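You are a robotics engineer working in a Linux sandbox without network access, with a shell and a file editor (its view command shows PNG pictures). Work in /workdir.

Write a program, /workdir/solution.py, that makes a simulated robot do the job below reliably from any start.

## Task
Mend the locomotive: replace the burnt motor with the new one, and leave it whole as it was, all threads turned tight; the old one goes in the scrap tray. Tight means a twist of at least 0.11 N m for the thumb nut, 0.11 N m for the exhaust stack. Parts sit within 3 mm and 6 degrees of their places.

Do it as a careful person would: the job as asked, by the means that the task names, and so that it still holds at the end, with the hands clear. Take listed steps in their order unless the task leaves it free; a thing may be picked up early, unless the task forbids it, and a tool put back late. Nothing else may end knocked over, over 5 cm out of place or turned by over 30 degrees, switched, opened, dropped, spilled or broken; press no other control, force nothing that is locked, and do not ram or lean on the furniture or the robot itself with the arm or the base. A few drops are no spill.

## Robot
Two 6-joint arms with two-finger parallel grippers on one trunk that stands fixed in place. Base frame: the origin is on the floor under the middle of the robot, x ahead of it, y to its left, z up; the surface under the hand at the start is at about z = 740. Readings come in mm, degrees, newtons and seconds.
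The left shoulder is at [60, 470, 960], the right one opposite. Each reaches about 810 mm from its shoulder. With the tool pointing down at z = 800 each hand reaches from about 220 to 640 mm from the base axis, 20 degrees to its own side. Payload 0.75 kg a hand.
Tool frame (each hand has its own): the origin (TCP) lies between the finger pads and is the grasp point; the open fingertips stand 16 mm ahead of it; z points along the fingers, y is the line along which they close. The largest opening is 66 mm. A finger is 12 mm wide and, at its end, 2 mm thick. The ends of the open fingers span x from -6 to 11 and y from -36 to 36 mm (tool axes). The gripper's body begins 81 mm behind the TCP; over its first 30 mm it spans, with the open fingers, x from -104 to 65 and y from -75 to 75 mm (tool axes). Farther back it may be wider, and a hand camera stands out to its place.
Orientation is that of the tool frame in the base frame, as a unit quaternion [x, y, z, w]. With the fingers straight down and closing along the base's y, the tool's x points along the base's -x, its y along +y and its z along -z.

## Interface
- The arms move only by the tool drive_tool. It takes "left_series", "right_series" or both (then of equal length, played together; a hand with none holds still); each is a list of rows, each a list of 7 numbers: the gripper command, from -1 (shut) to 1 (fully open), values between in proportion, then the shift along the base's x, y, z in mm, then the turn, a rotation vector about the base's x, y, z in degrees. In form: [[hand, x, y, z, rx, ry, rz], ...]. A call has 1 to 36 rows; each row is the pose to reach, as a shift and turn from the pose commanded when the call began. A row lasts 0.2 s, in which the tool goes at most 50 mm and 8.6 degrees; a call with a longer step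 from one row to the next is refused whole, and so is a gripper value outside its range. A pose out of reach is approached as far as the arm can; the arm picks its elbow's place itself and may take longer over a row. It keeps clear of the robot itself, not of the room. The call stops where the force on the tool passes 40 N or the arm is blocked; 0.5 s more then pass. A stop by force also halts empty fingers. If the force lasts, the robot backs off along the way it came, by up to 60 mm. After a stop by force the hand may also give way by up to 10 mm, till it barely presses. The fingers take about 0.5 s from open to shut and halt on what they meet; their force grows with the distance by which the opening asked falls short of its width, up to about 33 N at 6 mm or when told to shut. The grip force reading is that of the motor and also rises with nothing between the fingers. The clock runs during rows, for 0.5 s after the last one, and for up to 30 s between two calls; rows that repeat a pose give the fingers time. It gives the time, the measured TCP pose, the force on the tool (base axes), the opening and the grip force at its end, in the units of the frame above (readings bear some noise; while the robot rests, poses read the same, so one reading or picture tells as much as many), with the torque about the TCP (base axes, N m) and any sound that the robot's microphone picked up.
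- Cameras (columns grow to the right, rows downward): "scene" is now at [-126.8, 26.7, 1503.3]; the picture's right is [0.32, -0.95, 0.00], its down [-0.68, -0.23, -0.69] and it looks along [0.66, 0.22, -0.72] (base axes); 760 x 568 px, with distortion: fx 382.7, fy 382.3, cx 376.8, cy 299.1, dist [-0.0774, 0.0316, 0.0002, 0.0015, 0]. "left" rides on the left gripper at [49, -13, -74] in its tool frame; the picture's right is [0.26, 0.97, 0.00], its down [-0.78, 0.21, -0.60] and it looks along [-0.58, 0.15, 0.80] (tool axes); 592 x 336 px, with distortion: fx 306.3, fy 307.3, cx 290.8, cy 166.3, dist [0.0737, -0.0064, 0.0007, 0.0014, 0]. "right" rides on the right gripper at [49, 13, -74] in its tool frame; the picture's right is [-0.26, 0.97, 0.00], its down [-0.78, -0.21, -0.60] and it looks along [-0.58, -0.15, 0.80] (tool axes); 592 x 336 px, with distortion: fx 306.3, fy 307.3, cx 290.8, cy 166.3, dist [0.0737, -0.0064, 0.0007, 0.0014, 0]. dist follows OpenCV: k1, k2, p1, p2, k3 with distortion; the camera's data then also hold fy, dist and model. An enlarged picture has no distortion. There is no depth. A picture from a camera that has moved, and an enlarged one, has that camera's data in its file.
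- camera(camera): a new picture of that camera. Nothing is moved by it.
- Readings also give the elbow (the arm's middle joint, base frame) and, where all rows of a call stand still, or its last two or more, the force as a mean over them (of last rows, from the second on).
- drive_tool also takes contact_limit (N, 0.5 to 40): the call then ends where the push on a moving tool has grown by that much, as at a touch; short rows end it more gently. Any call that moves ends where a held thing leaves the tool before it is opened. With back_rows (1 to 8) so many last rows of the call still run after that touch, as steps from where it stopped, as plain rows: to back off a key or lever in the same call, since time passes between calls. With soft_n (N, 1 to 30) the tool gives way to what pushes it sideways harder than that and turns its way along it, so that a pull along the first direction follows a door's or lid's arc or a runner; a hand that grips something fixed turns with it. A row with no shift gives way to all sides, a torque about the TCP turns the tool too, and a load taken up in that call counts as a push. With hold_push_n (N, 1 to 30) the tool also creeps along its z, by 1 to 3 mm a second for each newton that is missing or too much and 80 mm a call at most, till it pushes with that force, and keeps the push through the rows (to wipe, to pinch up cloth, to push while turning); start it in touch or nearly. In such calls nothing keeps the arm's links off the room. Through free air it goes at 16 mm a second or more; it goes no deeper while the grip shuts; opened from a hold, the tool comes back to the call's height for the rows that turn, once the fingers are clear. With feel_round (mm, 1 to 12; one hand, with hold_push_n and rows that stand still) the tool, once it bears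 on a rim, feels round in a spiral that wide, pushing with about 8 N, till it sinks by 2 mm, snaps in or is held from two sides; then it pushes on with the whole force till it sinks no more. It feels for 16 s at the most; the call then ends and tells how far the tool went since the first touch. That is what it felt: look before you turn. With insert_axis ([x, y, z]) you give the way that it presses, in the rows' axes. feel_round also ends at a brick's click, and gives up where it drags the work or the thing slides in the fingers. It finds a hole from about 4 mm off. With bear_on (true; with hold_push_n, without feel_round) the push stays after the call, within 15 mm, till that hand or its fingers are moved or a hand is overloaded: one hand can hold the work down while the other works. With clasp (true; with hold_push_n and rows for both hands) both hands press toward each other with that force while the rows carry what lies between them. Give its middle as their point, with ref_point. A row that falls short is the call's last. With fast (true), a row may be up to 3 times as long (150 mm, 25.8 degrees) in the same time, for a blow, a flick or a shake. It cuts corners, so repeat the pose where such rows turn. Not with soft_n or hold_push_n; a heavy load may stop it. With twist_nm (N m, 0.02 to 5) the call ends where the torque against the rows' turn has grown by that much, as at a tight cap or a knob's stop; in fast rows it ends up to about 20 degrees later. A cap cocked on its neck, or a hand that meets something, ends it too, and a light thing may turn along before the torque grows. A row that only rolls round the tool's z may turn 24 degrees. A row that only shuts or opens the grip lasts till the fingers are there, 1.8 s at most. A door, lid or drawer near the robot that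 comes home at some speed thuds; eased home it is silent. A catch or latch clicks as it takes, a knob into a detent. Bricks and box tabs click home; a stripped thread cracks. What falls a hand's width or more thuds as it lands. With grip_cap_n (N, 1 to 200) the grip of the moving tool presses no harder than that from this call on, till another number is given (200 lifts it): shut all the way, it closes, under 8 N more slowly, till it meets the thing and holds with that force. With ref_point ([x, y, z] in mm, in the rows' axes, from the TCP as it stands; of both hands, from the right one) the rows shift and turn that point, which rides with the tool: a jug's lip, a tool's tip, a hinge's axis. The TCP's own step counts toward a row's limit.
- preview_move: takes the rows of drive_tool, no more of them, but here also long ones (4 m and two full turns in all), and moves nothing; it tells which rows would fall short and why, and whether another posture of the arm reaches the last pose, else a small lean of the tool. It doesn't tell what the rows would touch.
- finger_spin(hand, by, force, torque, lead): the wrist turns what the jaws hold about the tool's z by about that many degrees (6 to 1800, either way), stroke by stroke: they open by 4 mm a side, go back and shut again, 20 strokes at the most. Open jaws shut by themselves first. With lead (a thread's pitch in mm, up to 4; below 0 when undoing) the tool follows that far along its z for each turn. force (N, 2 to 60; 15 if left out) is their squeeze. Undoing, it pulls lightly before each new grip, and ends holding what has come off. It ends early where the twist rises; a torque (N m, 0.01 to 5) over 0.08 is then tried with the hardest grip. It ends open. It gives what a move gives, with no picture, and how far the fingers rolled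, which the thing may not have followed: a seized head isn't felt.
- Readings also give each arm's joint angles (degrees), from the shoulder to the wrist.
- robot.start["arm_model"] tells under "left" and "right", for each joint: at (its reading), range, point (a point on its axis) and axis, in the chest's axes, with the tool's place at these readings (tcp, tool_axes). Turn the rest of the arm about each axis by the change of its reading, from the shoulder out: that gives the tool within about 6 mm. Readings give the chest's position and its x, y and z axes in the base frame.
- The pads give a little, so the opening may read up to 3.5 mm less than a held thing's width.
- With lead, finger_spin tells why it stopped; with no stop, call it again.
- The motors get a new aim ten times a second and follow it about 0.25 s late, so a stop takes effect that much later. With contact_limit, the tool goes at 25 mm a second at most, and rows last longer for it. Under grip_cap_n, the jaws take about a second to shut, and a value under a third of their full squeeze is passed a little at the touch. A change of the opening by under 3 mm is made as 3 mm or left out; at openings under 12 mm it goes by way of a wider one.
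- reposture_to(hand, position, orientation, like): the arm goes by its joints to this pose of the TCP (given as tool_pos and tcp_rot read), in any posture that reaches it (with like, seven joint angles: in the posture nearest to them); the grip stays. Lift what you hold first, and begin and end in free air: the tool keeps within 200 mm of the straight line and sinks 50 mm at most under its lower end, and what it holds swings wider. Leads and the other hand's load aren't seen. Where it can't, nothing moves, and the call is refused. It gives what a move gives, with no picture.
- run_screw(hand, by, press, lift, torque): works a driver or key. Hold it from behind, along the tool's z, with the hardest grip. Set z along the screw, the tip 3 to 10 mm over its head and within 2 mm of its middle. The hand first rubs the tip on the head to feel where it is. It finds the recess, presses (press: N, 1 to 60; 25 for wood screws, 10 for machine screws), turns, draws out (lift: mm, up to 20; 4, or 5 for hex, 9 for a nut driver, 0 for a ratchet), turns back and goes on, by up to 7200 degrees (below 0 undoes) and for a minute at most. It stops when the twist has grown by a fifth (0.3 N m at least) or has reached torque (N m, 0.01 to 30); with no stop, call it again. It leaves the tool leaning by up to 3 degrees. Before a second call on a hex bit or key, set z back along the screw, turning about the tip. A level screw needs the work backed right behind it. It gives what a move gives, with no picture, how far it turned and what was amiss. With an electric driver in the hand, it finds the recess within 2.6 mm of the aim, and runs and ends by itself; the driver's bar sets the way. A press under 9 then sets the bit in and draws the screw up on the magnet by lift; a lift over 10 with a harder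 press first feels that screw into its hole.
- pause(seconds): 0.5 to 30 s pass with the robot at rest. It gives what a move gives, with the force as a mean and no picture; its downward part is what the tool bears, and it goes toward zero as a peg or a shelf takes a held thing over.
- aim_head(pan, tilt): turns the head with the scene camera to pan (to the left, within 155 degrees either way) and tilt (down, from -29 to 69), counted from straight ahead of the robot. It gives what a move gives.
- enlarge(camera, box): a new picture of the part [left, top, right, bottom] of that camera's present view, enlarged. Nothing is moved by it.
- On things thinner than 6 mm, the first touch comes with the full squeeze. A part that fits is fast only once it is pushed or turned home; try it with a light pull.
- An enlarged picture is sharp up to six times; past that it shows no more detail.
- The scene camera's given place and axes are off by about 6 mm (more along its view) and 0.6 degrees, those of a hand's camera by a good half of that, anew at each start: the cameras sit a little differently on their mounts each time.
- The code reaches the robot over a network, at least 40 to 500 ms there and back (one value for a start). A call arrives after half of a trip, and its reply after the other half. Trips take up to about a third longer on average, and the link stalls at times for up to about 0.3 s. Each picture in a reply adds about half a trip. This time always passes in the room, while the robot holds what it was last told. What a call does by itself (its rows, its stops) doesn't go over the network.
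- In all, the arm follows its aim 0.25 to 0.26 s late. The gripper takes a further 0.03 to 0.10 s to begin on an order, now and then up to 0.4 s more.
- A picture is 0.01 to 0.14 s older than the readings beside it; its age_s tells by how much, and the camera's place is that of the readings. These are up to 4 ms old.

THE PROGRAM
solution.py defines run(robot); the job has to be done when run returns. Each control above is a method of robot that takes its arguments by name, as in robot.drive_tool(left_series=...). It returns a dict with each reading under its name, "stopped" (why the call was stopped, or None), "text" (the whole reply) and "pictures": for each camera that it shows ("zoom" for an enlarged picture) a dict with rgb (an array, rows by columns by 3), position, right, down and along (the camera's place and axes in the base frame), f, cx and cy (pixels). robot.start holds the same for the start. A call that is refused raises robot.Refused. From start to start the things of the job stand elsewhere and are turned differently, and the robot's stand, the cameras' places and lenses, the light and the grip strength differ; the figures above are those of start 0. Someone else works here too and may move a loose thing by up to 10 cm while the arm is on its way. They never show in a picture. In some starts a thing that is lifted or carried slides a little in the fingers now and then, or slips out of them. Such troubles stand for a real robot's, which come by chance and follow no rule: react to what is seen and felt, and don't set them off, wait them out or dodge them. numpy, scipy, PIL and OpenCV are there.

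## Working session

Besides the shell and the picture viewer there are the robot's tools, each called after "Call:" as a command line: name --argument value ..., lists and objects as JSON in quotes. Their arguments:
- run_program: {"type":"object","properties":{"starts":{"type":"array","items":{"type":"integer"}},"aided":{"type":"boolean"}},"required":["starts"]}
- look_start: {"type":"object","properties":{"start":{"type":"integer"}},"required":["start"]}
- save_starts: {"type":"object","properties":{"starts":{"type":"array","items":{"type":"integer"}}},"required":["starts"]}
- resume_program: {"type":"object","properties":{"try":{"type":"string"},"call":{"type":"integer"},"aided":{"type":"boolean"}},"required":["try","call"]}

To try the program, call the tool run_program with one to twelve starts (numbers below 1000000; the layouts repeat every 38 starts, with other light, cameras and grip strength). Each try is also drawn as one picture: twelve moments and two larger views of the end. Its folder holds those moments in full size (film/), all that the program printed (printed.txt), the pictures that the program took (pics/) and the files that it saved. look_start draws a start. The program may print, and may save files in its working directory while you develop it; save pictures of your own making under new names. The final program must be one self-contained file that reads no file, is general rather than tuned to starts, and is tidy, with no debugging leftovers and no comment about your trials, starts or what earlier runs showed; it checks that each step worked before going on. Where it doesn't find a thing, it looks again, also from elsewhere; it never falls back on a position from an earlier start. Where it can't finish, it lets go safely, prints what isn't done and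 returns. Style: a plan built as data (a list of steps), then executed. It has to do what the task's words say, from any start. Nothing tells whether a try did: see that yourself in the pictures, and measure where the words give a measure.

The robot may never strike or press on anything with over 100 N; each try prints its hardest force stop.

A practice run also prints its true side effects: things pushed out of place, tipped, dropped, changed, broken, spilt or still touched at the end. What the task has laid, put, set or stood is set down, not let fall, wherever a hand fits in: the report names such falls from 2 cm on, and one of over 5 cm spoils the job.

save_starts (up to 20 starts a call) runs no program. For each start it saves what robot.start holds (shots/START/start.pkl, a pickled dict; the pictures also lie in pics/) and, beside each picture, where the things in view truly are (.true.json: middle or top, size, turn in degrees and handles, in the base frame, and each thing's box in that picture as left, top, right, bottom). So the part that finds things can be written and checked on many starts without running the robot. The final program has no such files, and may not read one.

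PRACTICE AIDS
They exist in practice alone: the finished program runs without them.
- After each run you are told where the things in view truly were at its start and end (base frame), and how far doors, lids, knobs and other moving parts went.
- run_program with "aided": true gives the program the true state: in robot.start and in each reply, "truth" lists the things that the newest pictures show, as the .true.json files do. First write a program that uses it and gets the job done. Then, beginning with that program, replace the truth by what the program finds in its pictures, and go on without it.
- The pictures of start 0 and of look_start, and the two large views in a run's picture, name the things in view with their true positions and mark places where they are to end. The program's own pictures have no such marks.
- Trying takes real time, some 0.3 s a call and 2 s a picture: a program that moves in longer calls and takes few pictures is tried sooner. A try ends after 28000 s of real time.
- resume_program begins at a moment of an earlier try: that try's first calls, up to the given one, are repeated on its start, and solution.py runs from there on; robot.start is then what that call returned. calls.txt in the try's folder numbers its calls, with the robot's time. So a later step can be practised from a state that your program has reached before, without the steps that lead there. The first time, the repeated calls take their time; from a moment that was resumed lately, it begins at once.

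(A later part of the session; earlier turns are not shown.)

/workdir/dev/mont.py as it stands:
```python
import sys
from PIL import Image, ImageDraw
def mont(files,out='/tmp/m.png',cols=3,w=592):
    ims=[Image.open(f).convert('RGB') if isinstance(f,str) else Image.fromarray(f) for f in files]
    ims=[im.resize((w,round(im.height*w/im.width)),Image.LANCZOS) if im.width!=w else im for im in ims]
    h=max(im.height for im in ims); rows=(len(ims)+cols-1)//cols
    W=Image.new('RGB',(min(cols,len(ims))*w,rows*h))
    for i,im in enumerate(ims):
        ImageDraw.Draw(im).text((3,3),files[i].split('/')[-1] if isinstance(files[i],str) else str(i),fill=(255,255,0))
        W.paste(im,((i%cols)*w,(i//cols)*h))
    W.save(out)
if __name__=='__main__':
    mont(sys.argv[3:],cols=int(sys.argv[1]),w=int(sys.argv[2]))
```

```bash
cd /workdir; d=$(ls -d runs/020*); cat $d/out.txt | sed 's/| left joints.*//' | cut -c1-200;  python3 dev/mont.py 3 592 $(ls $d/pics/*.png | grep -v /000_ | tail -12)
```

```text
right sunk [-0.33  0.1   1.41 -0.35  0.33  0.01] [-3.2 -5.9  2.4]
left bonnet look [ -0.37  20.   928.4 ] sd [2.88 2.68 3.43 0.44 0.4  0.43] corr [-0.42  0.28  0.25 -0.02  0.33  0.09] 0.73 445
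left bonnet look [ -2.75 -32.99 881.81] sd [1.5  1.3  1.71 0.22 0.19 0.21] corr [-0.05  0.14 -0.46 -0.03  0.01  0.02] 0.74 384
left sunk [-0.81  0.12 -0.12 -0.48 -0.35 -0.07] [ 2.5 -2.3  2.5]
grip [ -0.92 -31.77 845.36] gap 51.1 33.2 F [ 0.6 -1.2  4.8] [-0.09, 0.12, 0.02] 
left grip bonnet look [ -0.71 -31.8  845.16] sd [1.2  1.17 1.39 0.19 0.17 0.19] corr [ 0.58  0.03 -0.67  0.16  0.09  0.08] 0.68 378
lift [  0.87 -31.46 851.6 ] gap 51.1 32.8 F [ 5.1 -6.4 -2.6] [0.05, 0.09, 0.0] 
lift [ -0.79 -30.13 857.68] gap 51.1 33.4 F [ 0.   0.4 -5.3] [-0.03, -0.1, 0.06] 
lift [  1.07 -31.69 884.51] gap 51.1 32.9 F [-0.3  1.  -5. ] [-0.11, -0.02, -0.07] 
lift [  0.58 -32.75 932.55] gap 51.1 33.0 F [ 1.1 -1.1 -6. ] [0.0, -0.03, 0.03] 
left sunk [-0.24 -1.04  1.85 -0.36 -0.18  0.25] [ 0.5 -4.6  9.5]
== saved d call 180
left inside look [-59.23  -9.07 898.76] sd [3.72 3.39 4.22 0.57 0.46 0.53] corr [ 0.17 -0.19  1.07  0.07 -0.09  0.02] 0.46 671
left inside look [-18.64 -10.52 879.96] sd [1.1  1.2  1.29 0.26 0.19 0.19] corr [-0.25 -0.27 -0.15  0.04 -0.11 -0.03] 0.57 467
left inside look [  9.22 -10.54 899.45] sd [1.18 1.24 1.37 0.25 0.18 0.2 ] corr [ 0.17 -0.72  0.08  0.01 -0.1   0.  ] 0.69 294
left inside look [ -1.9  -30.53 901.01] sd [1.66 1.56 1.92 0.31 0.23 0.26] corr [-0.23  0.69  0.02  0.15  0.04 -0.05] 0.57 443
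left inside look [  1.08   9.86 884.71] sd [1.45 1.42 1.68 0.22 0.22 0.21] corr [-0.14  0.46  0.04 -0.01 -0.   -0.01] 0.6 427
left inside look [ 12.7  103.64 897.94] sd [2.97 2.68 3.23 0.35 0.5  0.5 ] corr [0.21 0.86 0.18 0.08 0.2  0.16] 0.58 530
left inside look [ 13.16 104.67 897.74] sd [0.44 0.27 0.68 0.09 0.17 0.11] corr [ 0.02 -0.21  0.16 -0.01 -0.01  0.01] 0.57 535
left inside look [-29.02 -39.34 894.35] sd [2.75 2.14 2.94 0.38 0.35 0.39] corr [-0.13 -1.17 -0.61 -0.06 -0.13 -0.11] 0.65 476
left inside look [-28.94  19.38 879.9 ] sd [2.02 2.02 2.34 0.33 0.3  0.31] corr [-0.23 -0.44  0.24 -0.03  0.07  0.08] 0.62 431
{'name': 'new motor', 'centre': [407.0, 303.0, 774.0], 'size': [24.0, 24.0, 45.0], 'yaw': -78.0, 'tilt': 0, 'foot_top_z': [752.0, 797.0]}
{'name': 'ballast weight', 'centre': [385.0, 41.0, 829.0], 'size': [84.0, 30.0, 10.0], 'yaw': -90.0, 'tilt': 0, 'foot_top_z': [824.0, 834.0]}
{'name': 'engine bonnet', 'centre': [244.0, 37.0, 783.0], 'size': [144.0, 52.0, 62.0], 'yaw': -90.0, 'tilt': 0, 'foot_top_z': [752.0, 814.0]}
{'name': 'locomotive cab', 'centre': [247.0, 233.0, 804.0], 'size': [63.0, 82.0, 104.0], 'yaw': -91.0, 'tilt': 0, 'foot_top_z': [752.0, 856.0]}
{'name': 'thumb nut', 'centre': [385.0, 73.0, 840.0], 'size': [20.0, 20.0, 12.0], 'yaw': -90.0, 'tilt': 0, 'foot_top_z': [834.0, 846.0]}
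{'name': 'thumb nut', 'centre': [385.0, 9.0, 840.0], 'size': [20.0, 20.0, 12.0], 'yaw': -90.0, 'tilt': 0, 'foot_top_z': [834.0, 846.0]}
{'name': 'exhaust stack', 'centre': [275.0, -145.0, 768.0], 'size': [19.0, 19.0, 33.0], 'yaw': 115.0, 'tilt': 0, 'foot_top_z': [752.0, 785.0]}
{'name': 'burnt motor', 'centre': [385.0, 41.0, 801.0], 'size': [24.0, 24.0, 45.0], 'yaw': -90.0, 'tilt': 0, 'foot_top_z': [779.0, 824.0]}
{'name': 'scrap tray', 'top': [435.0, -235.0, 756.0], 'size': [100.0, 80.0], 'yaw': 90.0}
{'name': 'scrap tray', 'centre': [435.0, -235.0, 763.0], 'size': [110.0, 90.0, 22.0], 'yaw': -90.0, 'tilt': 0, 'foot_top_z': [752.0, 774.0]}
{'name': 'locomotive chassis', 'centre': [385.0, 55.0, 814.0], 'size': [228.0, 84.0, 108.0], 'yaw': -90.0, 'tilt': 0, 'foot_top_z': [760.0, 868.0]}
{'name': 'locomotive project board', 'centre': [350.0, 55.0, 760.0], 'size': [760.0, 310.0, 40.0], 'yaw': -90.0, 'tilt': 0, 'foot_top_z': [740.0, 780.0]}
{'name': 'green t-shirt', 'centre': [551.0, -547.0, 776.0], 'corners': [[440.0, -489.0, 741.0], [512.0, -630.0, 750.0], [659.0, -613.0, 742.0], [584.0, -452.0, 748.0]], 'top_z': 872.0, 'own_corners': 
{'name': 'duster', 'centre': [480.0, 613.0, 757.0], 'corners': [[387.0, 559.0, 749.0], [538.0, 560.0, 761.0], [548.0, 683.0, 741.0], [420.0, 684.0, 751.0]], 'top_z': 790.0, 'own_corners': [[500.0, 625
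== saved e call 294
```

View /tmp/m.png

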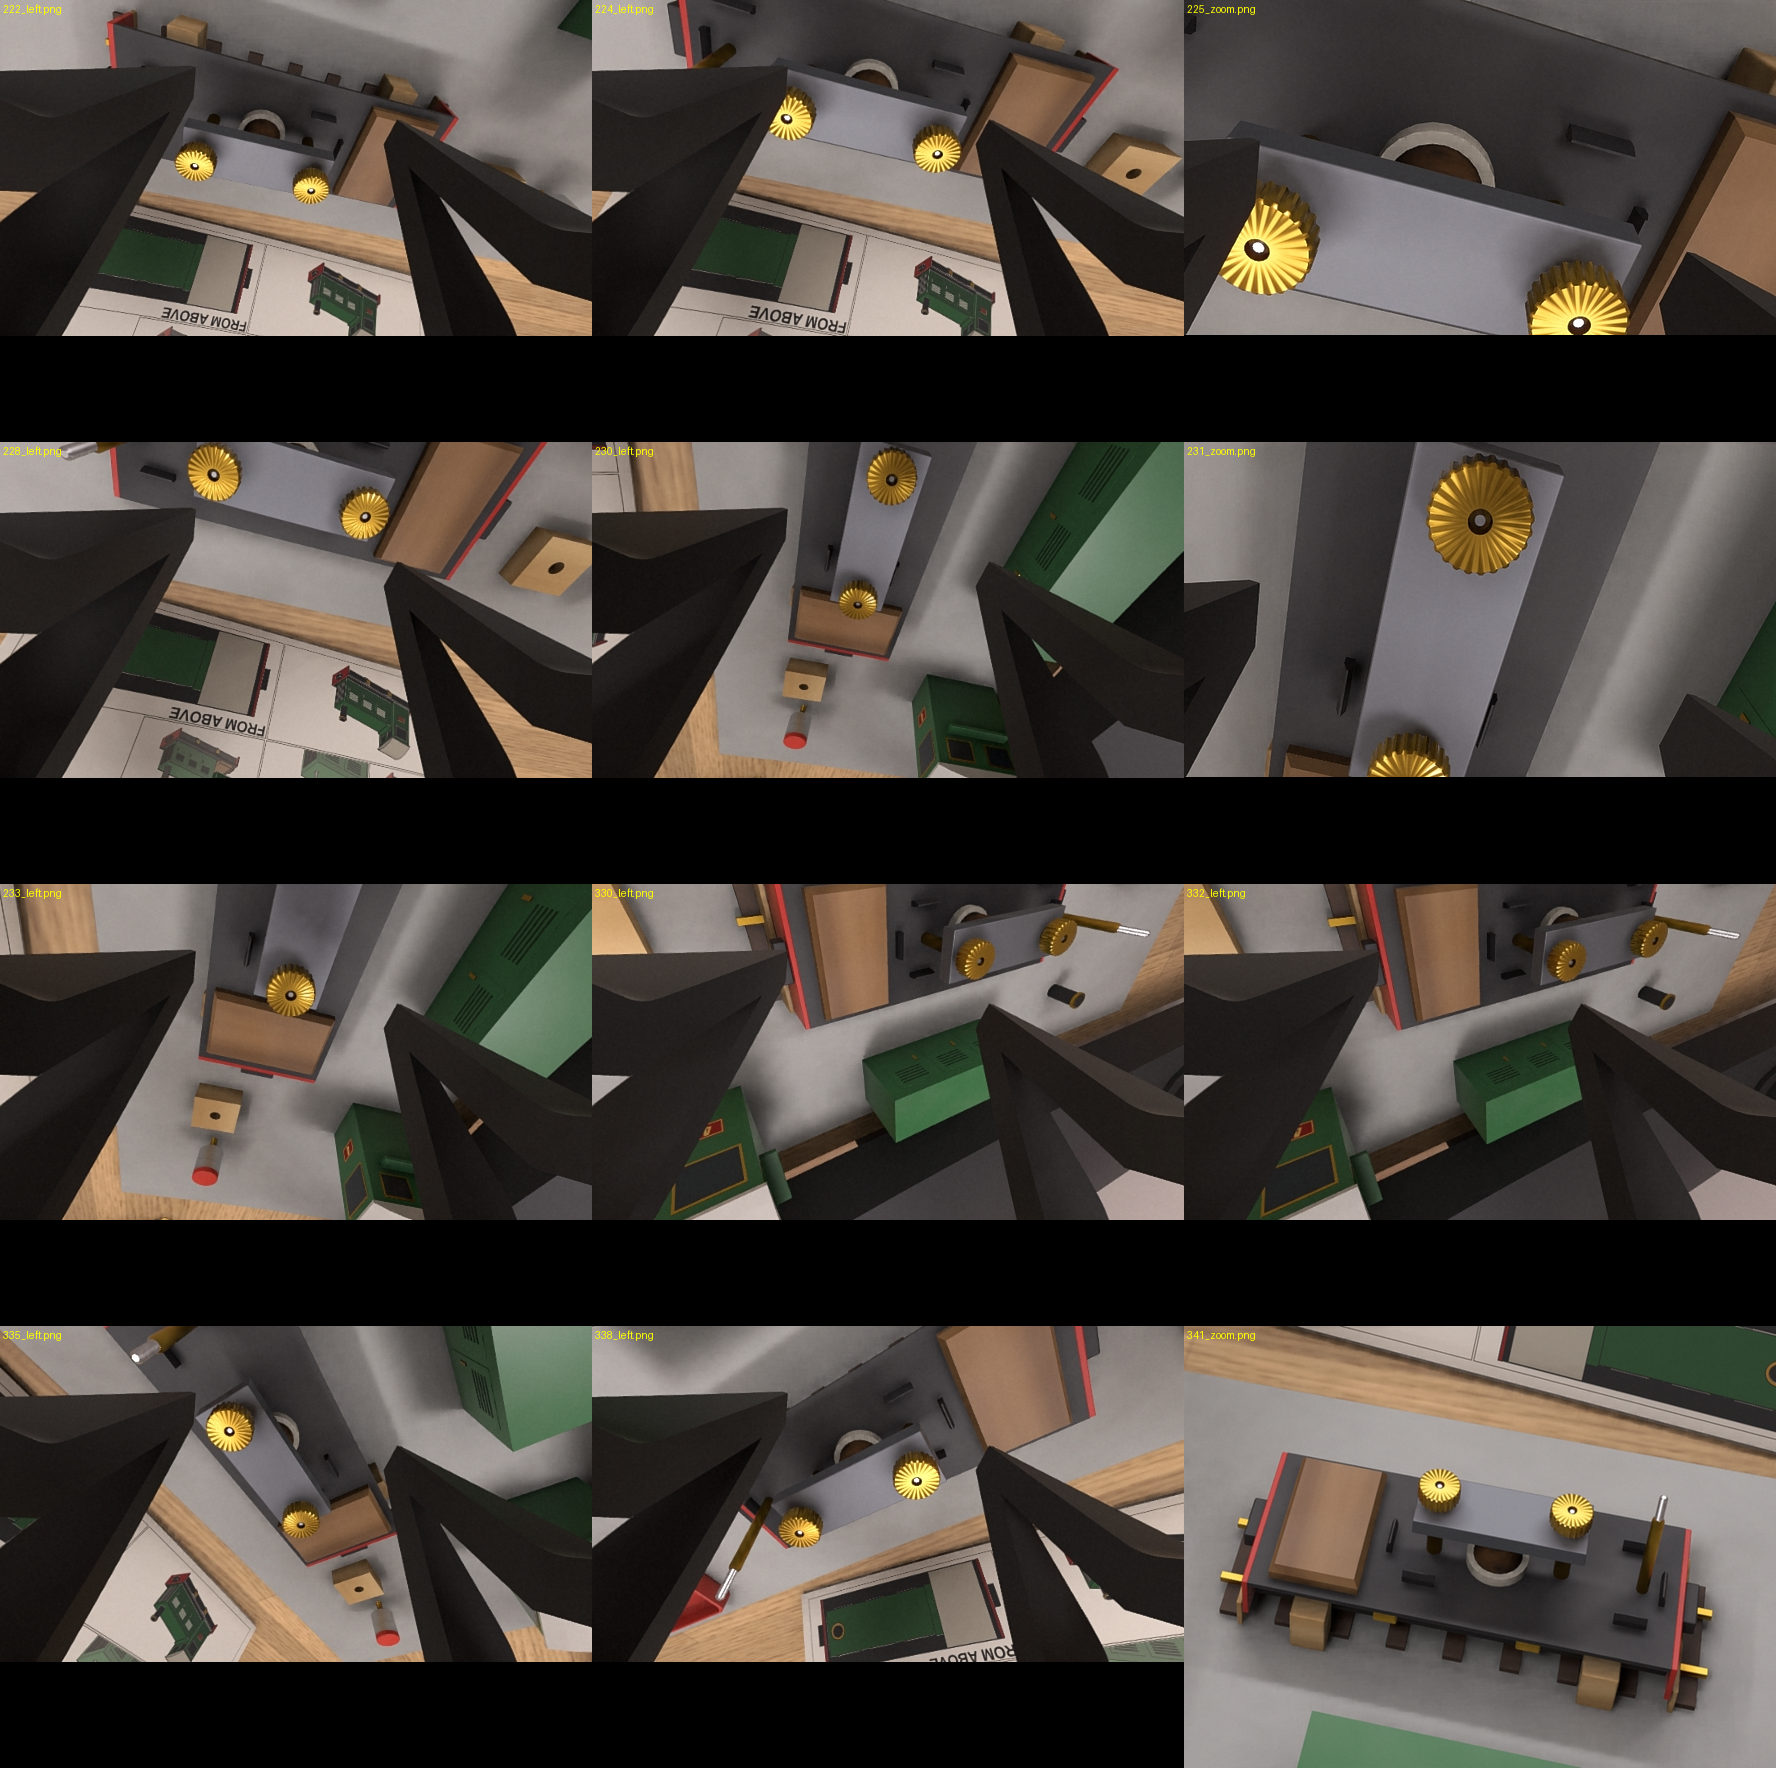

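```bash
cd /workdir; ls; ls dev runs; cat dev/vis.py
```

```text
dev
pics
runs
shots
solution.py
start0
dev:
__pycache__
arm.py
ba.py
crop.py
dbg.py
ex.py
fing_ba.py
kin.py
lib0.py
loco_ba.py
model.py
mont.py
par.pkl
vis.py

runs:
002_start0
003_start11
004_start11
005_start12
005_start18
005_start6
006_start5
006_start9
007_start11
008_start11
009_start11
010_start11
011_start11
012_start11
013_start11
013_start5
014_start11
015_start11
016_start11
017_start11
018_start11
019_start11
020_start11
start11.pkl
import math
import cv2
import numpy as np
from scipy.spatial import ConvexHull
from scipy.spatial.transform import Rotation


# ---------------------------------------------------------------- poses

def rot(vector):
    """Rotation matrix of a rotation vector in degrees."""
    return cv2.Rodrigues(np.radians(np.asarray(vector, float)))[0]


def rotvec(matrix):
    return np.degrees(Rotation.from_matrix(matrix[:3, :3]).as_rotvec())


def pose(position=(0, 0, 0), rotation=None):
    T = np.eye(4)
    T[:3, 3] = position
    if rotation is not None:
        T[:3, :3] = rotation
    return T


def inv(T):
    return pose(-T[:3, :3].T @ T[:3, 3], T[:3, :3].T)


def apply(T, points):
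    return np.asarray(points, float) @ T[:3, :3].T + T[:3, 3]


def twist(x, pivot):
    """The motion that turns by x[3:] about the pivot and shifts by x[:3]."""
    R = rot(x[3:])
    return pose(pivot - R @ pivot + x[:3], R)


def offset(A, B):
    """Shift and turn that lead from pose A to pose B."""
    return np.r_[B[:3, 3] - A[:3, 3], rotvec(B[:3, :3] @ A[:3, :3].T)]


# ---------------------------------------------------------------- shapes

def box(x, y, z):
    return np.array([(a, b, c) for a in x for b in y for c in z], float)


def drum(radius, z, at=(0, 0), sides=28):
    angles = np.arange(sides) * 2 * math.pi / sides
    radius = radius * (1 + 3.3 / sides ** 2)
    return np.array([(at[0] + radius * math.cos(a), at[1] + radius * math.sin(a), h) for h in z for a in angles])


class Shape:
    """A rigid thing made of convex solids, each given as (corners, colour). A solid without a colour only hides."""

    def __init__(self, solids):
        self.solids, corners, edges, normals = [], [], [], []
        count = 0
        for points, colour in solids:
            hull = ConvexHull(points)
            planes = hull.equations
            middle = points.mean(0)
            unique = planes[np.unique(planes.round(4) + 0.0, axis=0, return_index=True)[1]]
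            self.solids.append((unique, middle, np.linalg.norm(points - middle, axis=1).max(), colour))
            for a, face in enumerate(hull.simplices):
                for k, b in enumerate(hull.neighbors[a]):
                    if colour is not None and a < b and planes[a, :3] @ planes[b, :3] < 0.99999:
                        edges.append(np.delete(face, k) + count)
                        normals.append((planes[a, :3], planes[b, :3]))
            corners.append(points)
            count += len(points)
        self.corners = np.vstack(corners)
        self.edges = np.array(edges, int).reshape(-1, 2)
        self.normals = np.array(normals).reshape(-1, 2, 3)
        self.sharp = (self.normals[:, 0] * self.normals[:, 1]).sum(1) < 0.85


def cast(bodies, eye, rays):
    """Distance, shaded colour (NaN where unknown) and body index of what each unit ray meets first."""
    depth = np.full(len(rays), np.inf)
    colours = np.full((len(rays), 3), np.nan)
    owner = np.full(len(rays), -1)
    for index, (shape, T) in enumerate(bodies):
        origin, local = apply(inv(T), eye), rays @ T[:3, :3]
        for planes, middle, radius, colour in shape.solids:
            reach = middle - origin
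            span = reach @ reach - radius ** 2
            near = np.flatnonzero(local @ reach > (math.sqrt(span) if span > 0 else -np.inf))
            if not len(near):
                continue
            slope = local[near] @ planes[:, :3].T
            slope[np.abs(slope) < 1e-9] = 1e-9
            t = -(planes[:, :3] @ origin + planes[:, 3]) / slope
            entries = np.where(slope < 0, t, -np.inf)
            entry = entries.max(1)
            hit = (entry < np.where(slope > 0, t, np.inf).min(1)) & (entry > 0) & (entry < depth[near])
            near = near[hit]
            depth[near], owner[near] = entry[hit], index
            if colour is None:
                colours[near] = np.nan
            else:
                upward = planes[entries[hit].argmax(1), :3] @ T[2, :3]
                colours[near] = np.outer(0.65 + 0.35 * upward, colour)
    return depth, colours, owner


# ---------------------------------------------------------------- pictures

TONES = np.array([[1 / 3, 1 / 3, 1 / 3], [1.6, -1.6, 0], [0.8, 0.8, -1.6]], np.float32)


def tones(rgb):
    """Log brightness and two colour ratios: their steps at an edge do not depend on the light's strength or cast."""
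    return np.log(np.asarray(rgb, np.float32) + 20) @ TONES.T


class View:
    """A picture with its lens and the camera's pose (x right, y down, z along the view)."""

    def __init__(self, picture):
        self.rgb = np.asarray(picture["rgb"])
        self.height, self.width = self.rgb.shape[:2]
        self.f = picture["f"]
        self.K = np.array([[self.f, 0, picture["cx"]], [0, picture.get("fy", self.f), picture["cy"]], [0, 0, 1.0]])
        self.dist = np.array(picture.get("dist", np.zeros(5)), float)
        axes = np.array([picture["right"], picture["down"], picture["along"]], float).T
        self.pose = pose(picture["position"], Rotation.from_matrix(axes).as_matrix())
        self.smooth = cv2.GaussianBlur(self.rgb.astype(np.float32), (0, 0), 0.6)
        self.tones = tones(self.smooth)

    def project(self, points):
        local = apply(inv(self.pose), points)
        xy = local[..., :2] / np.maximum(local[..., 2:], 1e-6)
        x, y = np.clip(xy[..., 0], -1.8, 1.8), np.clip(xy[..., 1], -1.8, 1.8)
        k1, k2, p1, p2, k3 = self.dist
        r2 = x * x + y * y
        gain = 1 + r2 * (k1 + r2 * (k2 + r2 * k3))
        bent = np.stack([x * gain + 2 * p1 * x * y + p2 * (r2 + 2 * x * x),
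                         y * gain + 2 * p2 * x * y + p1 * (r2 + 2 * y * y)], -1)
        return bent * self.K.diagonal()[:2] + self.K[:2, 2]

    def rays(self, pixels):
        xy = cv2.undistortPoints(np.asarray(pixels, float).reshape(-1, 1, 2), self.K, self.dist)[:, 0]
        rays = np.c_[xy, np.ones(len(xy))] @ self.pose[:3, :3].T
        return rays / np.linalg.norm(rays, axis=1, keepdims=True)

    def on_level(self, pixels, z):
        """Where the rays of these pixels meet the level plane at height z."""
        eye, rays = self.pose[:3, 3], self.rays(pixels)
        return eye + rays * ((z - eye[2]) / rays[:, 2:])

    def inside(self, pixels, margin=0):
        return ((pixels >= margin) & (pixels <= np.array([self.width, self.height]) - 1 - margin)).all(-1)


def sample(image, pixels):
    pixels = pixels.astype(np.float32)
    return cv2.remap(image, pixels[..., 0], pixels[..., 1], cv2.INTER_LINEAR, borderMode=cv2.BORDER_REPLICATE)


# ---------------------------------------------------------------- fitting shapes to pictures

def outline(view, bodies, wanted, spacing=4.0):
    """Points on the visible edges of the wanted bodies, with their normals in the picture and the tone step to expect."""
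    eye = view.pose[:3, 3]
    found = []
    for index in wanted:
        shape, T = bodies[index]
        ends = shape.corners[shape.edges]
        facing = np.einsum("ekc,ec->ek", shape.normals, apply(inv(T), eye) - ends[:, 0]) > 0
        shown = np.flatnonzero((facing[:, 0] != facing[:, 1]) | (facing.all(1) & shape.sharp))
        if not len(shown):
            continue
        ends = apply(T, ends[shown])
        along = ends[:, 1] - ends[:, 0]
        length = np.linalg.norm(along, axis=1)
        closest = ends[:, 0] + along * np.clip(((eye - ends[:, 0]) * along).sum(1) / length ** 2, 0, 1)[:, None]
        steps = np.r_[0, np.cumsum(length * view.f / np.linalg.norm(closest - eye, axis=1) / spacing)]
        marks = np.arange(0.5, steps[-1])
        edge = np.searchsorted(steps, marks) - 1
        share = (marks - steps[edge]) / np.diff(steps)[edge]
        found.append(np.c_[ends[edge, 0] + along[edge] * share[:, None], along[edge] / length[edge, None],
                           np.full(len(edge), index), shown[edge], share])
    found = np.vstack(found) if found else np.zeros((0, 9))
    found = found[((found[:, :3] - eye) @ view.pose[:3, 2] > 15) & view.inside(view.project(found[:, :3]), 3)]
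    if not len(found):
        return found[:, :3], found[:, :2], found[:, :3], found[:, 6:]
    points = found[:, :3]
    pixels = view.project(points)
    tangent = view.project(points + 0.2 * found[:, 3:6]) - pixels
    normal = tangent[:, ::-1] * (1, -1) / (np.linalg.norm(tangent, axis=1, keepdims=True) + 1e-9)
    distance = np.linalg.norm(points - eye, axis=1)
    depth, colours, _ = cast(bodies, eye, np.vstack([(points - eye) / distance[:, None],
                                                     view.rays(pixels - 1.5 * normal), view.rays(pixels + 1.5 * normal)]))
    depth, colours = depth.reshape(3, -1), colours.reshape(3, -1, 3)
    step = tones(colours[2]) - tones(colours[1])
    keep = (depth[0] > distance - 0.15) & (np.linalg.norm(np.nan_to_num(step), axis=1) > 0.15)
    return points[keep], normal[keep], step[keep], found[keep, 6:]


def search_edges(view, pixels, normal, step, reach):
    """For each point: how far along its normal the picture shows the expected step, and how well it does (0 to 1)."""
    shifts = np.arange(-reach - 2, reach + 2.1, 0.5)
    line = pixels[:, None] + normal[:, None] * shifts[:, None]
    profile = sample(view.tones, line)
    change = profile[:, 4:] - profile[:, :-4]
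    size = np.linalg.norm(step, axis=1, keepdims=True)
    agreement = np.einsum("nsc,nc->ns", change, step / size)
    quality = np.tanh(np.maximum(agreement, 0) / (0.08 + 0.25 * size)) * np.clip(agreement / (np.linalg.norm(change, axis=2) + 1e-6), 0, 1)
    peak = (agreement[:, 2:-2] >= agreement[:, 1:-3]) & (agreement[:, 2:-2] >= agreement[:, 3:-1])
    rating = quality[:, 2:-2] * peak * np.exp(-0.5 * (shifts[4:-4] / (0.8 * reach)) ** 2)
    best = rating.argmax(1) + 2
    rows = np.arange(len(best))[:, None]
    plain = sample(view.smooth, line)
    slope = (plain[:, 3:-1] - plain[:, 1:-3])[rows, best[:, None] + np.arange(-2, 3)]
    weight = np.maximum(np.einsum("nsc,nc->ns", slope, slope[:, 2]), 0)
    weight = (weight - 0.8 * weight.min(1, keepdims=True)) + 1e-6
    fine = weight @ np.arange(-1, 1.1, 0.5) / weight.sum(1)
    return shifts[best + 2] + 1.2 * fine, quality[rows[:, 0], best] * (rating.max(1) > 0.1)


def jacobian(view, points, normal, pivot):
    base = view.project(points)
    return np.stack([((view.project(apply(twist(0.02 * unit, pivot), points)) - base) * normal).sum(1) / 0.02
                     for unit in np.eye(6)], 1)


def coarse_guesses(view, points, normal, step, reach, turns, count):
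    """The best few shifts and turns of the outline in the picture, as displacements of its points."""
    blur = max(1.2, reach / 14)
    stride = max(1, round(blur * 0.8))
    soft = cv2.GaussianBlur(view.tones, (0, 0), blur)
    gy, gx = np.gradient(soft * 2.5 * blur, axis=(0, 1))
    pad = int(reach) + 2
    field = np.pad(np.concatenate([gx, gy], 2), ((pad, pad), (pad, pad), (0, 0)))
    grid = np.arange(-(int(reach) // stride), int(reach) // stride + 1) * stride
    pick = np.unique(np.linspace(0, len(points) - 1, 260).astype(int))
    size = np.linalg.norm(step[pick], axis=1)
    probe = (normal[pick, :, None] * (step[pick] / size[:, None])[:, None]).reshape(-1, 6).astype(np.float32)
    pixels = view.project(points)
    middle = pixels.mean(0)
    guesses = []
    for turn in turns:
        turned = middle + (pixels - middle) @ rot((0, 0, turn))[:2, :2].T
        at = np.clip(turned[pick].round().astype(int), 0, (view.width - 1, view.height - 1)) + pad
        patches = field[at[:, 1, None, None] + grid[:, None], at[:, 0, None, None] + grid]
        response = np.einsum("nyxc,nc->nyx", patches, probe) / (0.08 + 0.4 * size[:, None, None])
        score = np.tanh(response).clip(-0.3).mean(0).astype(np.float32)
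        for y, x in np.argwhere(score == cv2.dilate(score, np.ones((5, 5)))):
            guesses.append((score[y, x], turned + (grid[x], grid[y]) - pixels))
    guesses.sort(key=lambda guess: -guess[0])
    chosen = []
    for _, shift in guesses[:60]:
        if all(np.abs(shift - other).max() > 3 * blur for other in chosen):
            chosen.append(shift)
    return chosen[:count]


class Fit:
    """The motion that lays some bodies on their edges in a picture; `score` is the share of the outline that was found."""

    def __init__(self, x, pivot, score=0.0, count=0, info=None):
        self.x, self.motion, self.score, self.count = x, twist(x, pivot), score, count
        self.info = np.zeros((6, 6)) if info is None else info


def refine(view, bodies, moving, pivot, sigma, x, reaches):
    """Gauss-Newton on the edge distances, from the motion x, with a prior of the given spread around no motion."""
    prior = np.diag(1 / np.square(sigma))
    for reach in reaches:
        motion = twist(x, pivot)
        moved = [(shape, motion @ T if i in moving else T) for i, (shape, T) in enumerate(bodies)]
        points, normal, step, _ = outline(view, moved, moving)
        if len(points) < 8:
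            return Fit(x, pivot)
        for _ in range(2):
            pixels = view.project(points)
            gap, quality = search_edges(view, pixels, normal, step, reach)
            J = jacobian(view, points, normal, pivot + x[:3])
            dx = np.zeros(6)
            for scale in (reach, reach / 2, reach / 4, reach / 4):
                weight = quality / (1 + ((gap - J @ dx) / scale) ** 2) ** 2
                info = (J.T * weight) @ J / (1.0 + 0.4 * reach) ** 2
                dx = np.linalg.solve(info + prior, (J.T * weight) @ gap / (1.0 + 0.4 * reach) ** 2 - prior @ x)
            points = apply(twist(dx, pivot + x[:3]), points)
            x = np.r_[x[:3] + dx[:3], rotvec(rot(dx[3:]) @ rot(x[3:]))]
    support = quality * np.exp(-0.5 * ((gap - J @ dx) / 0.8) ** 2)
    return Fit(x, pivot, support.mean(), len(points), info)


def fit(view, bodies, moving, pivot, sigma, reach=0, turns=(0,), tries=3):
    """Move the given bodies together till they match the picture; with a reach (pixels), first search that far."""
    sigma, pivot = np.asarray(sigma, float), np.asarray(pivot, float)
    starts = [np.zeros(6)]
    points, normal, step, _ = outline(view, bodies, moving)
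    if reach and len(points) >= 8:
        J = np.vstack([jacobian(view, points, np.tile(axis, (len(points), 1)), pivot) for axis in np.eye(2)])
        starts = [np.linalg.solve(J.T @ J / len(points) + np.diag(4 / sigma ** 2), J.T @ shift.T.ravel() / len(points))
                  for shift in coarse_guesses(view, points, normal, step, reach, turns, tries)]
    fits = [refine(view, bodies, moving, pivot, sigma, x, (8, 4) if reach > 15 else (4,)) for x in starts]
    best = max(fits, key=lambda f: f.score * f.count ** 0.25 * math.exp(-0.004 * np.sum((f.x / sigma) ** 2)))
    return refine(view, bodies, moving, pivot, sigma, best.x, (3, 2))
```

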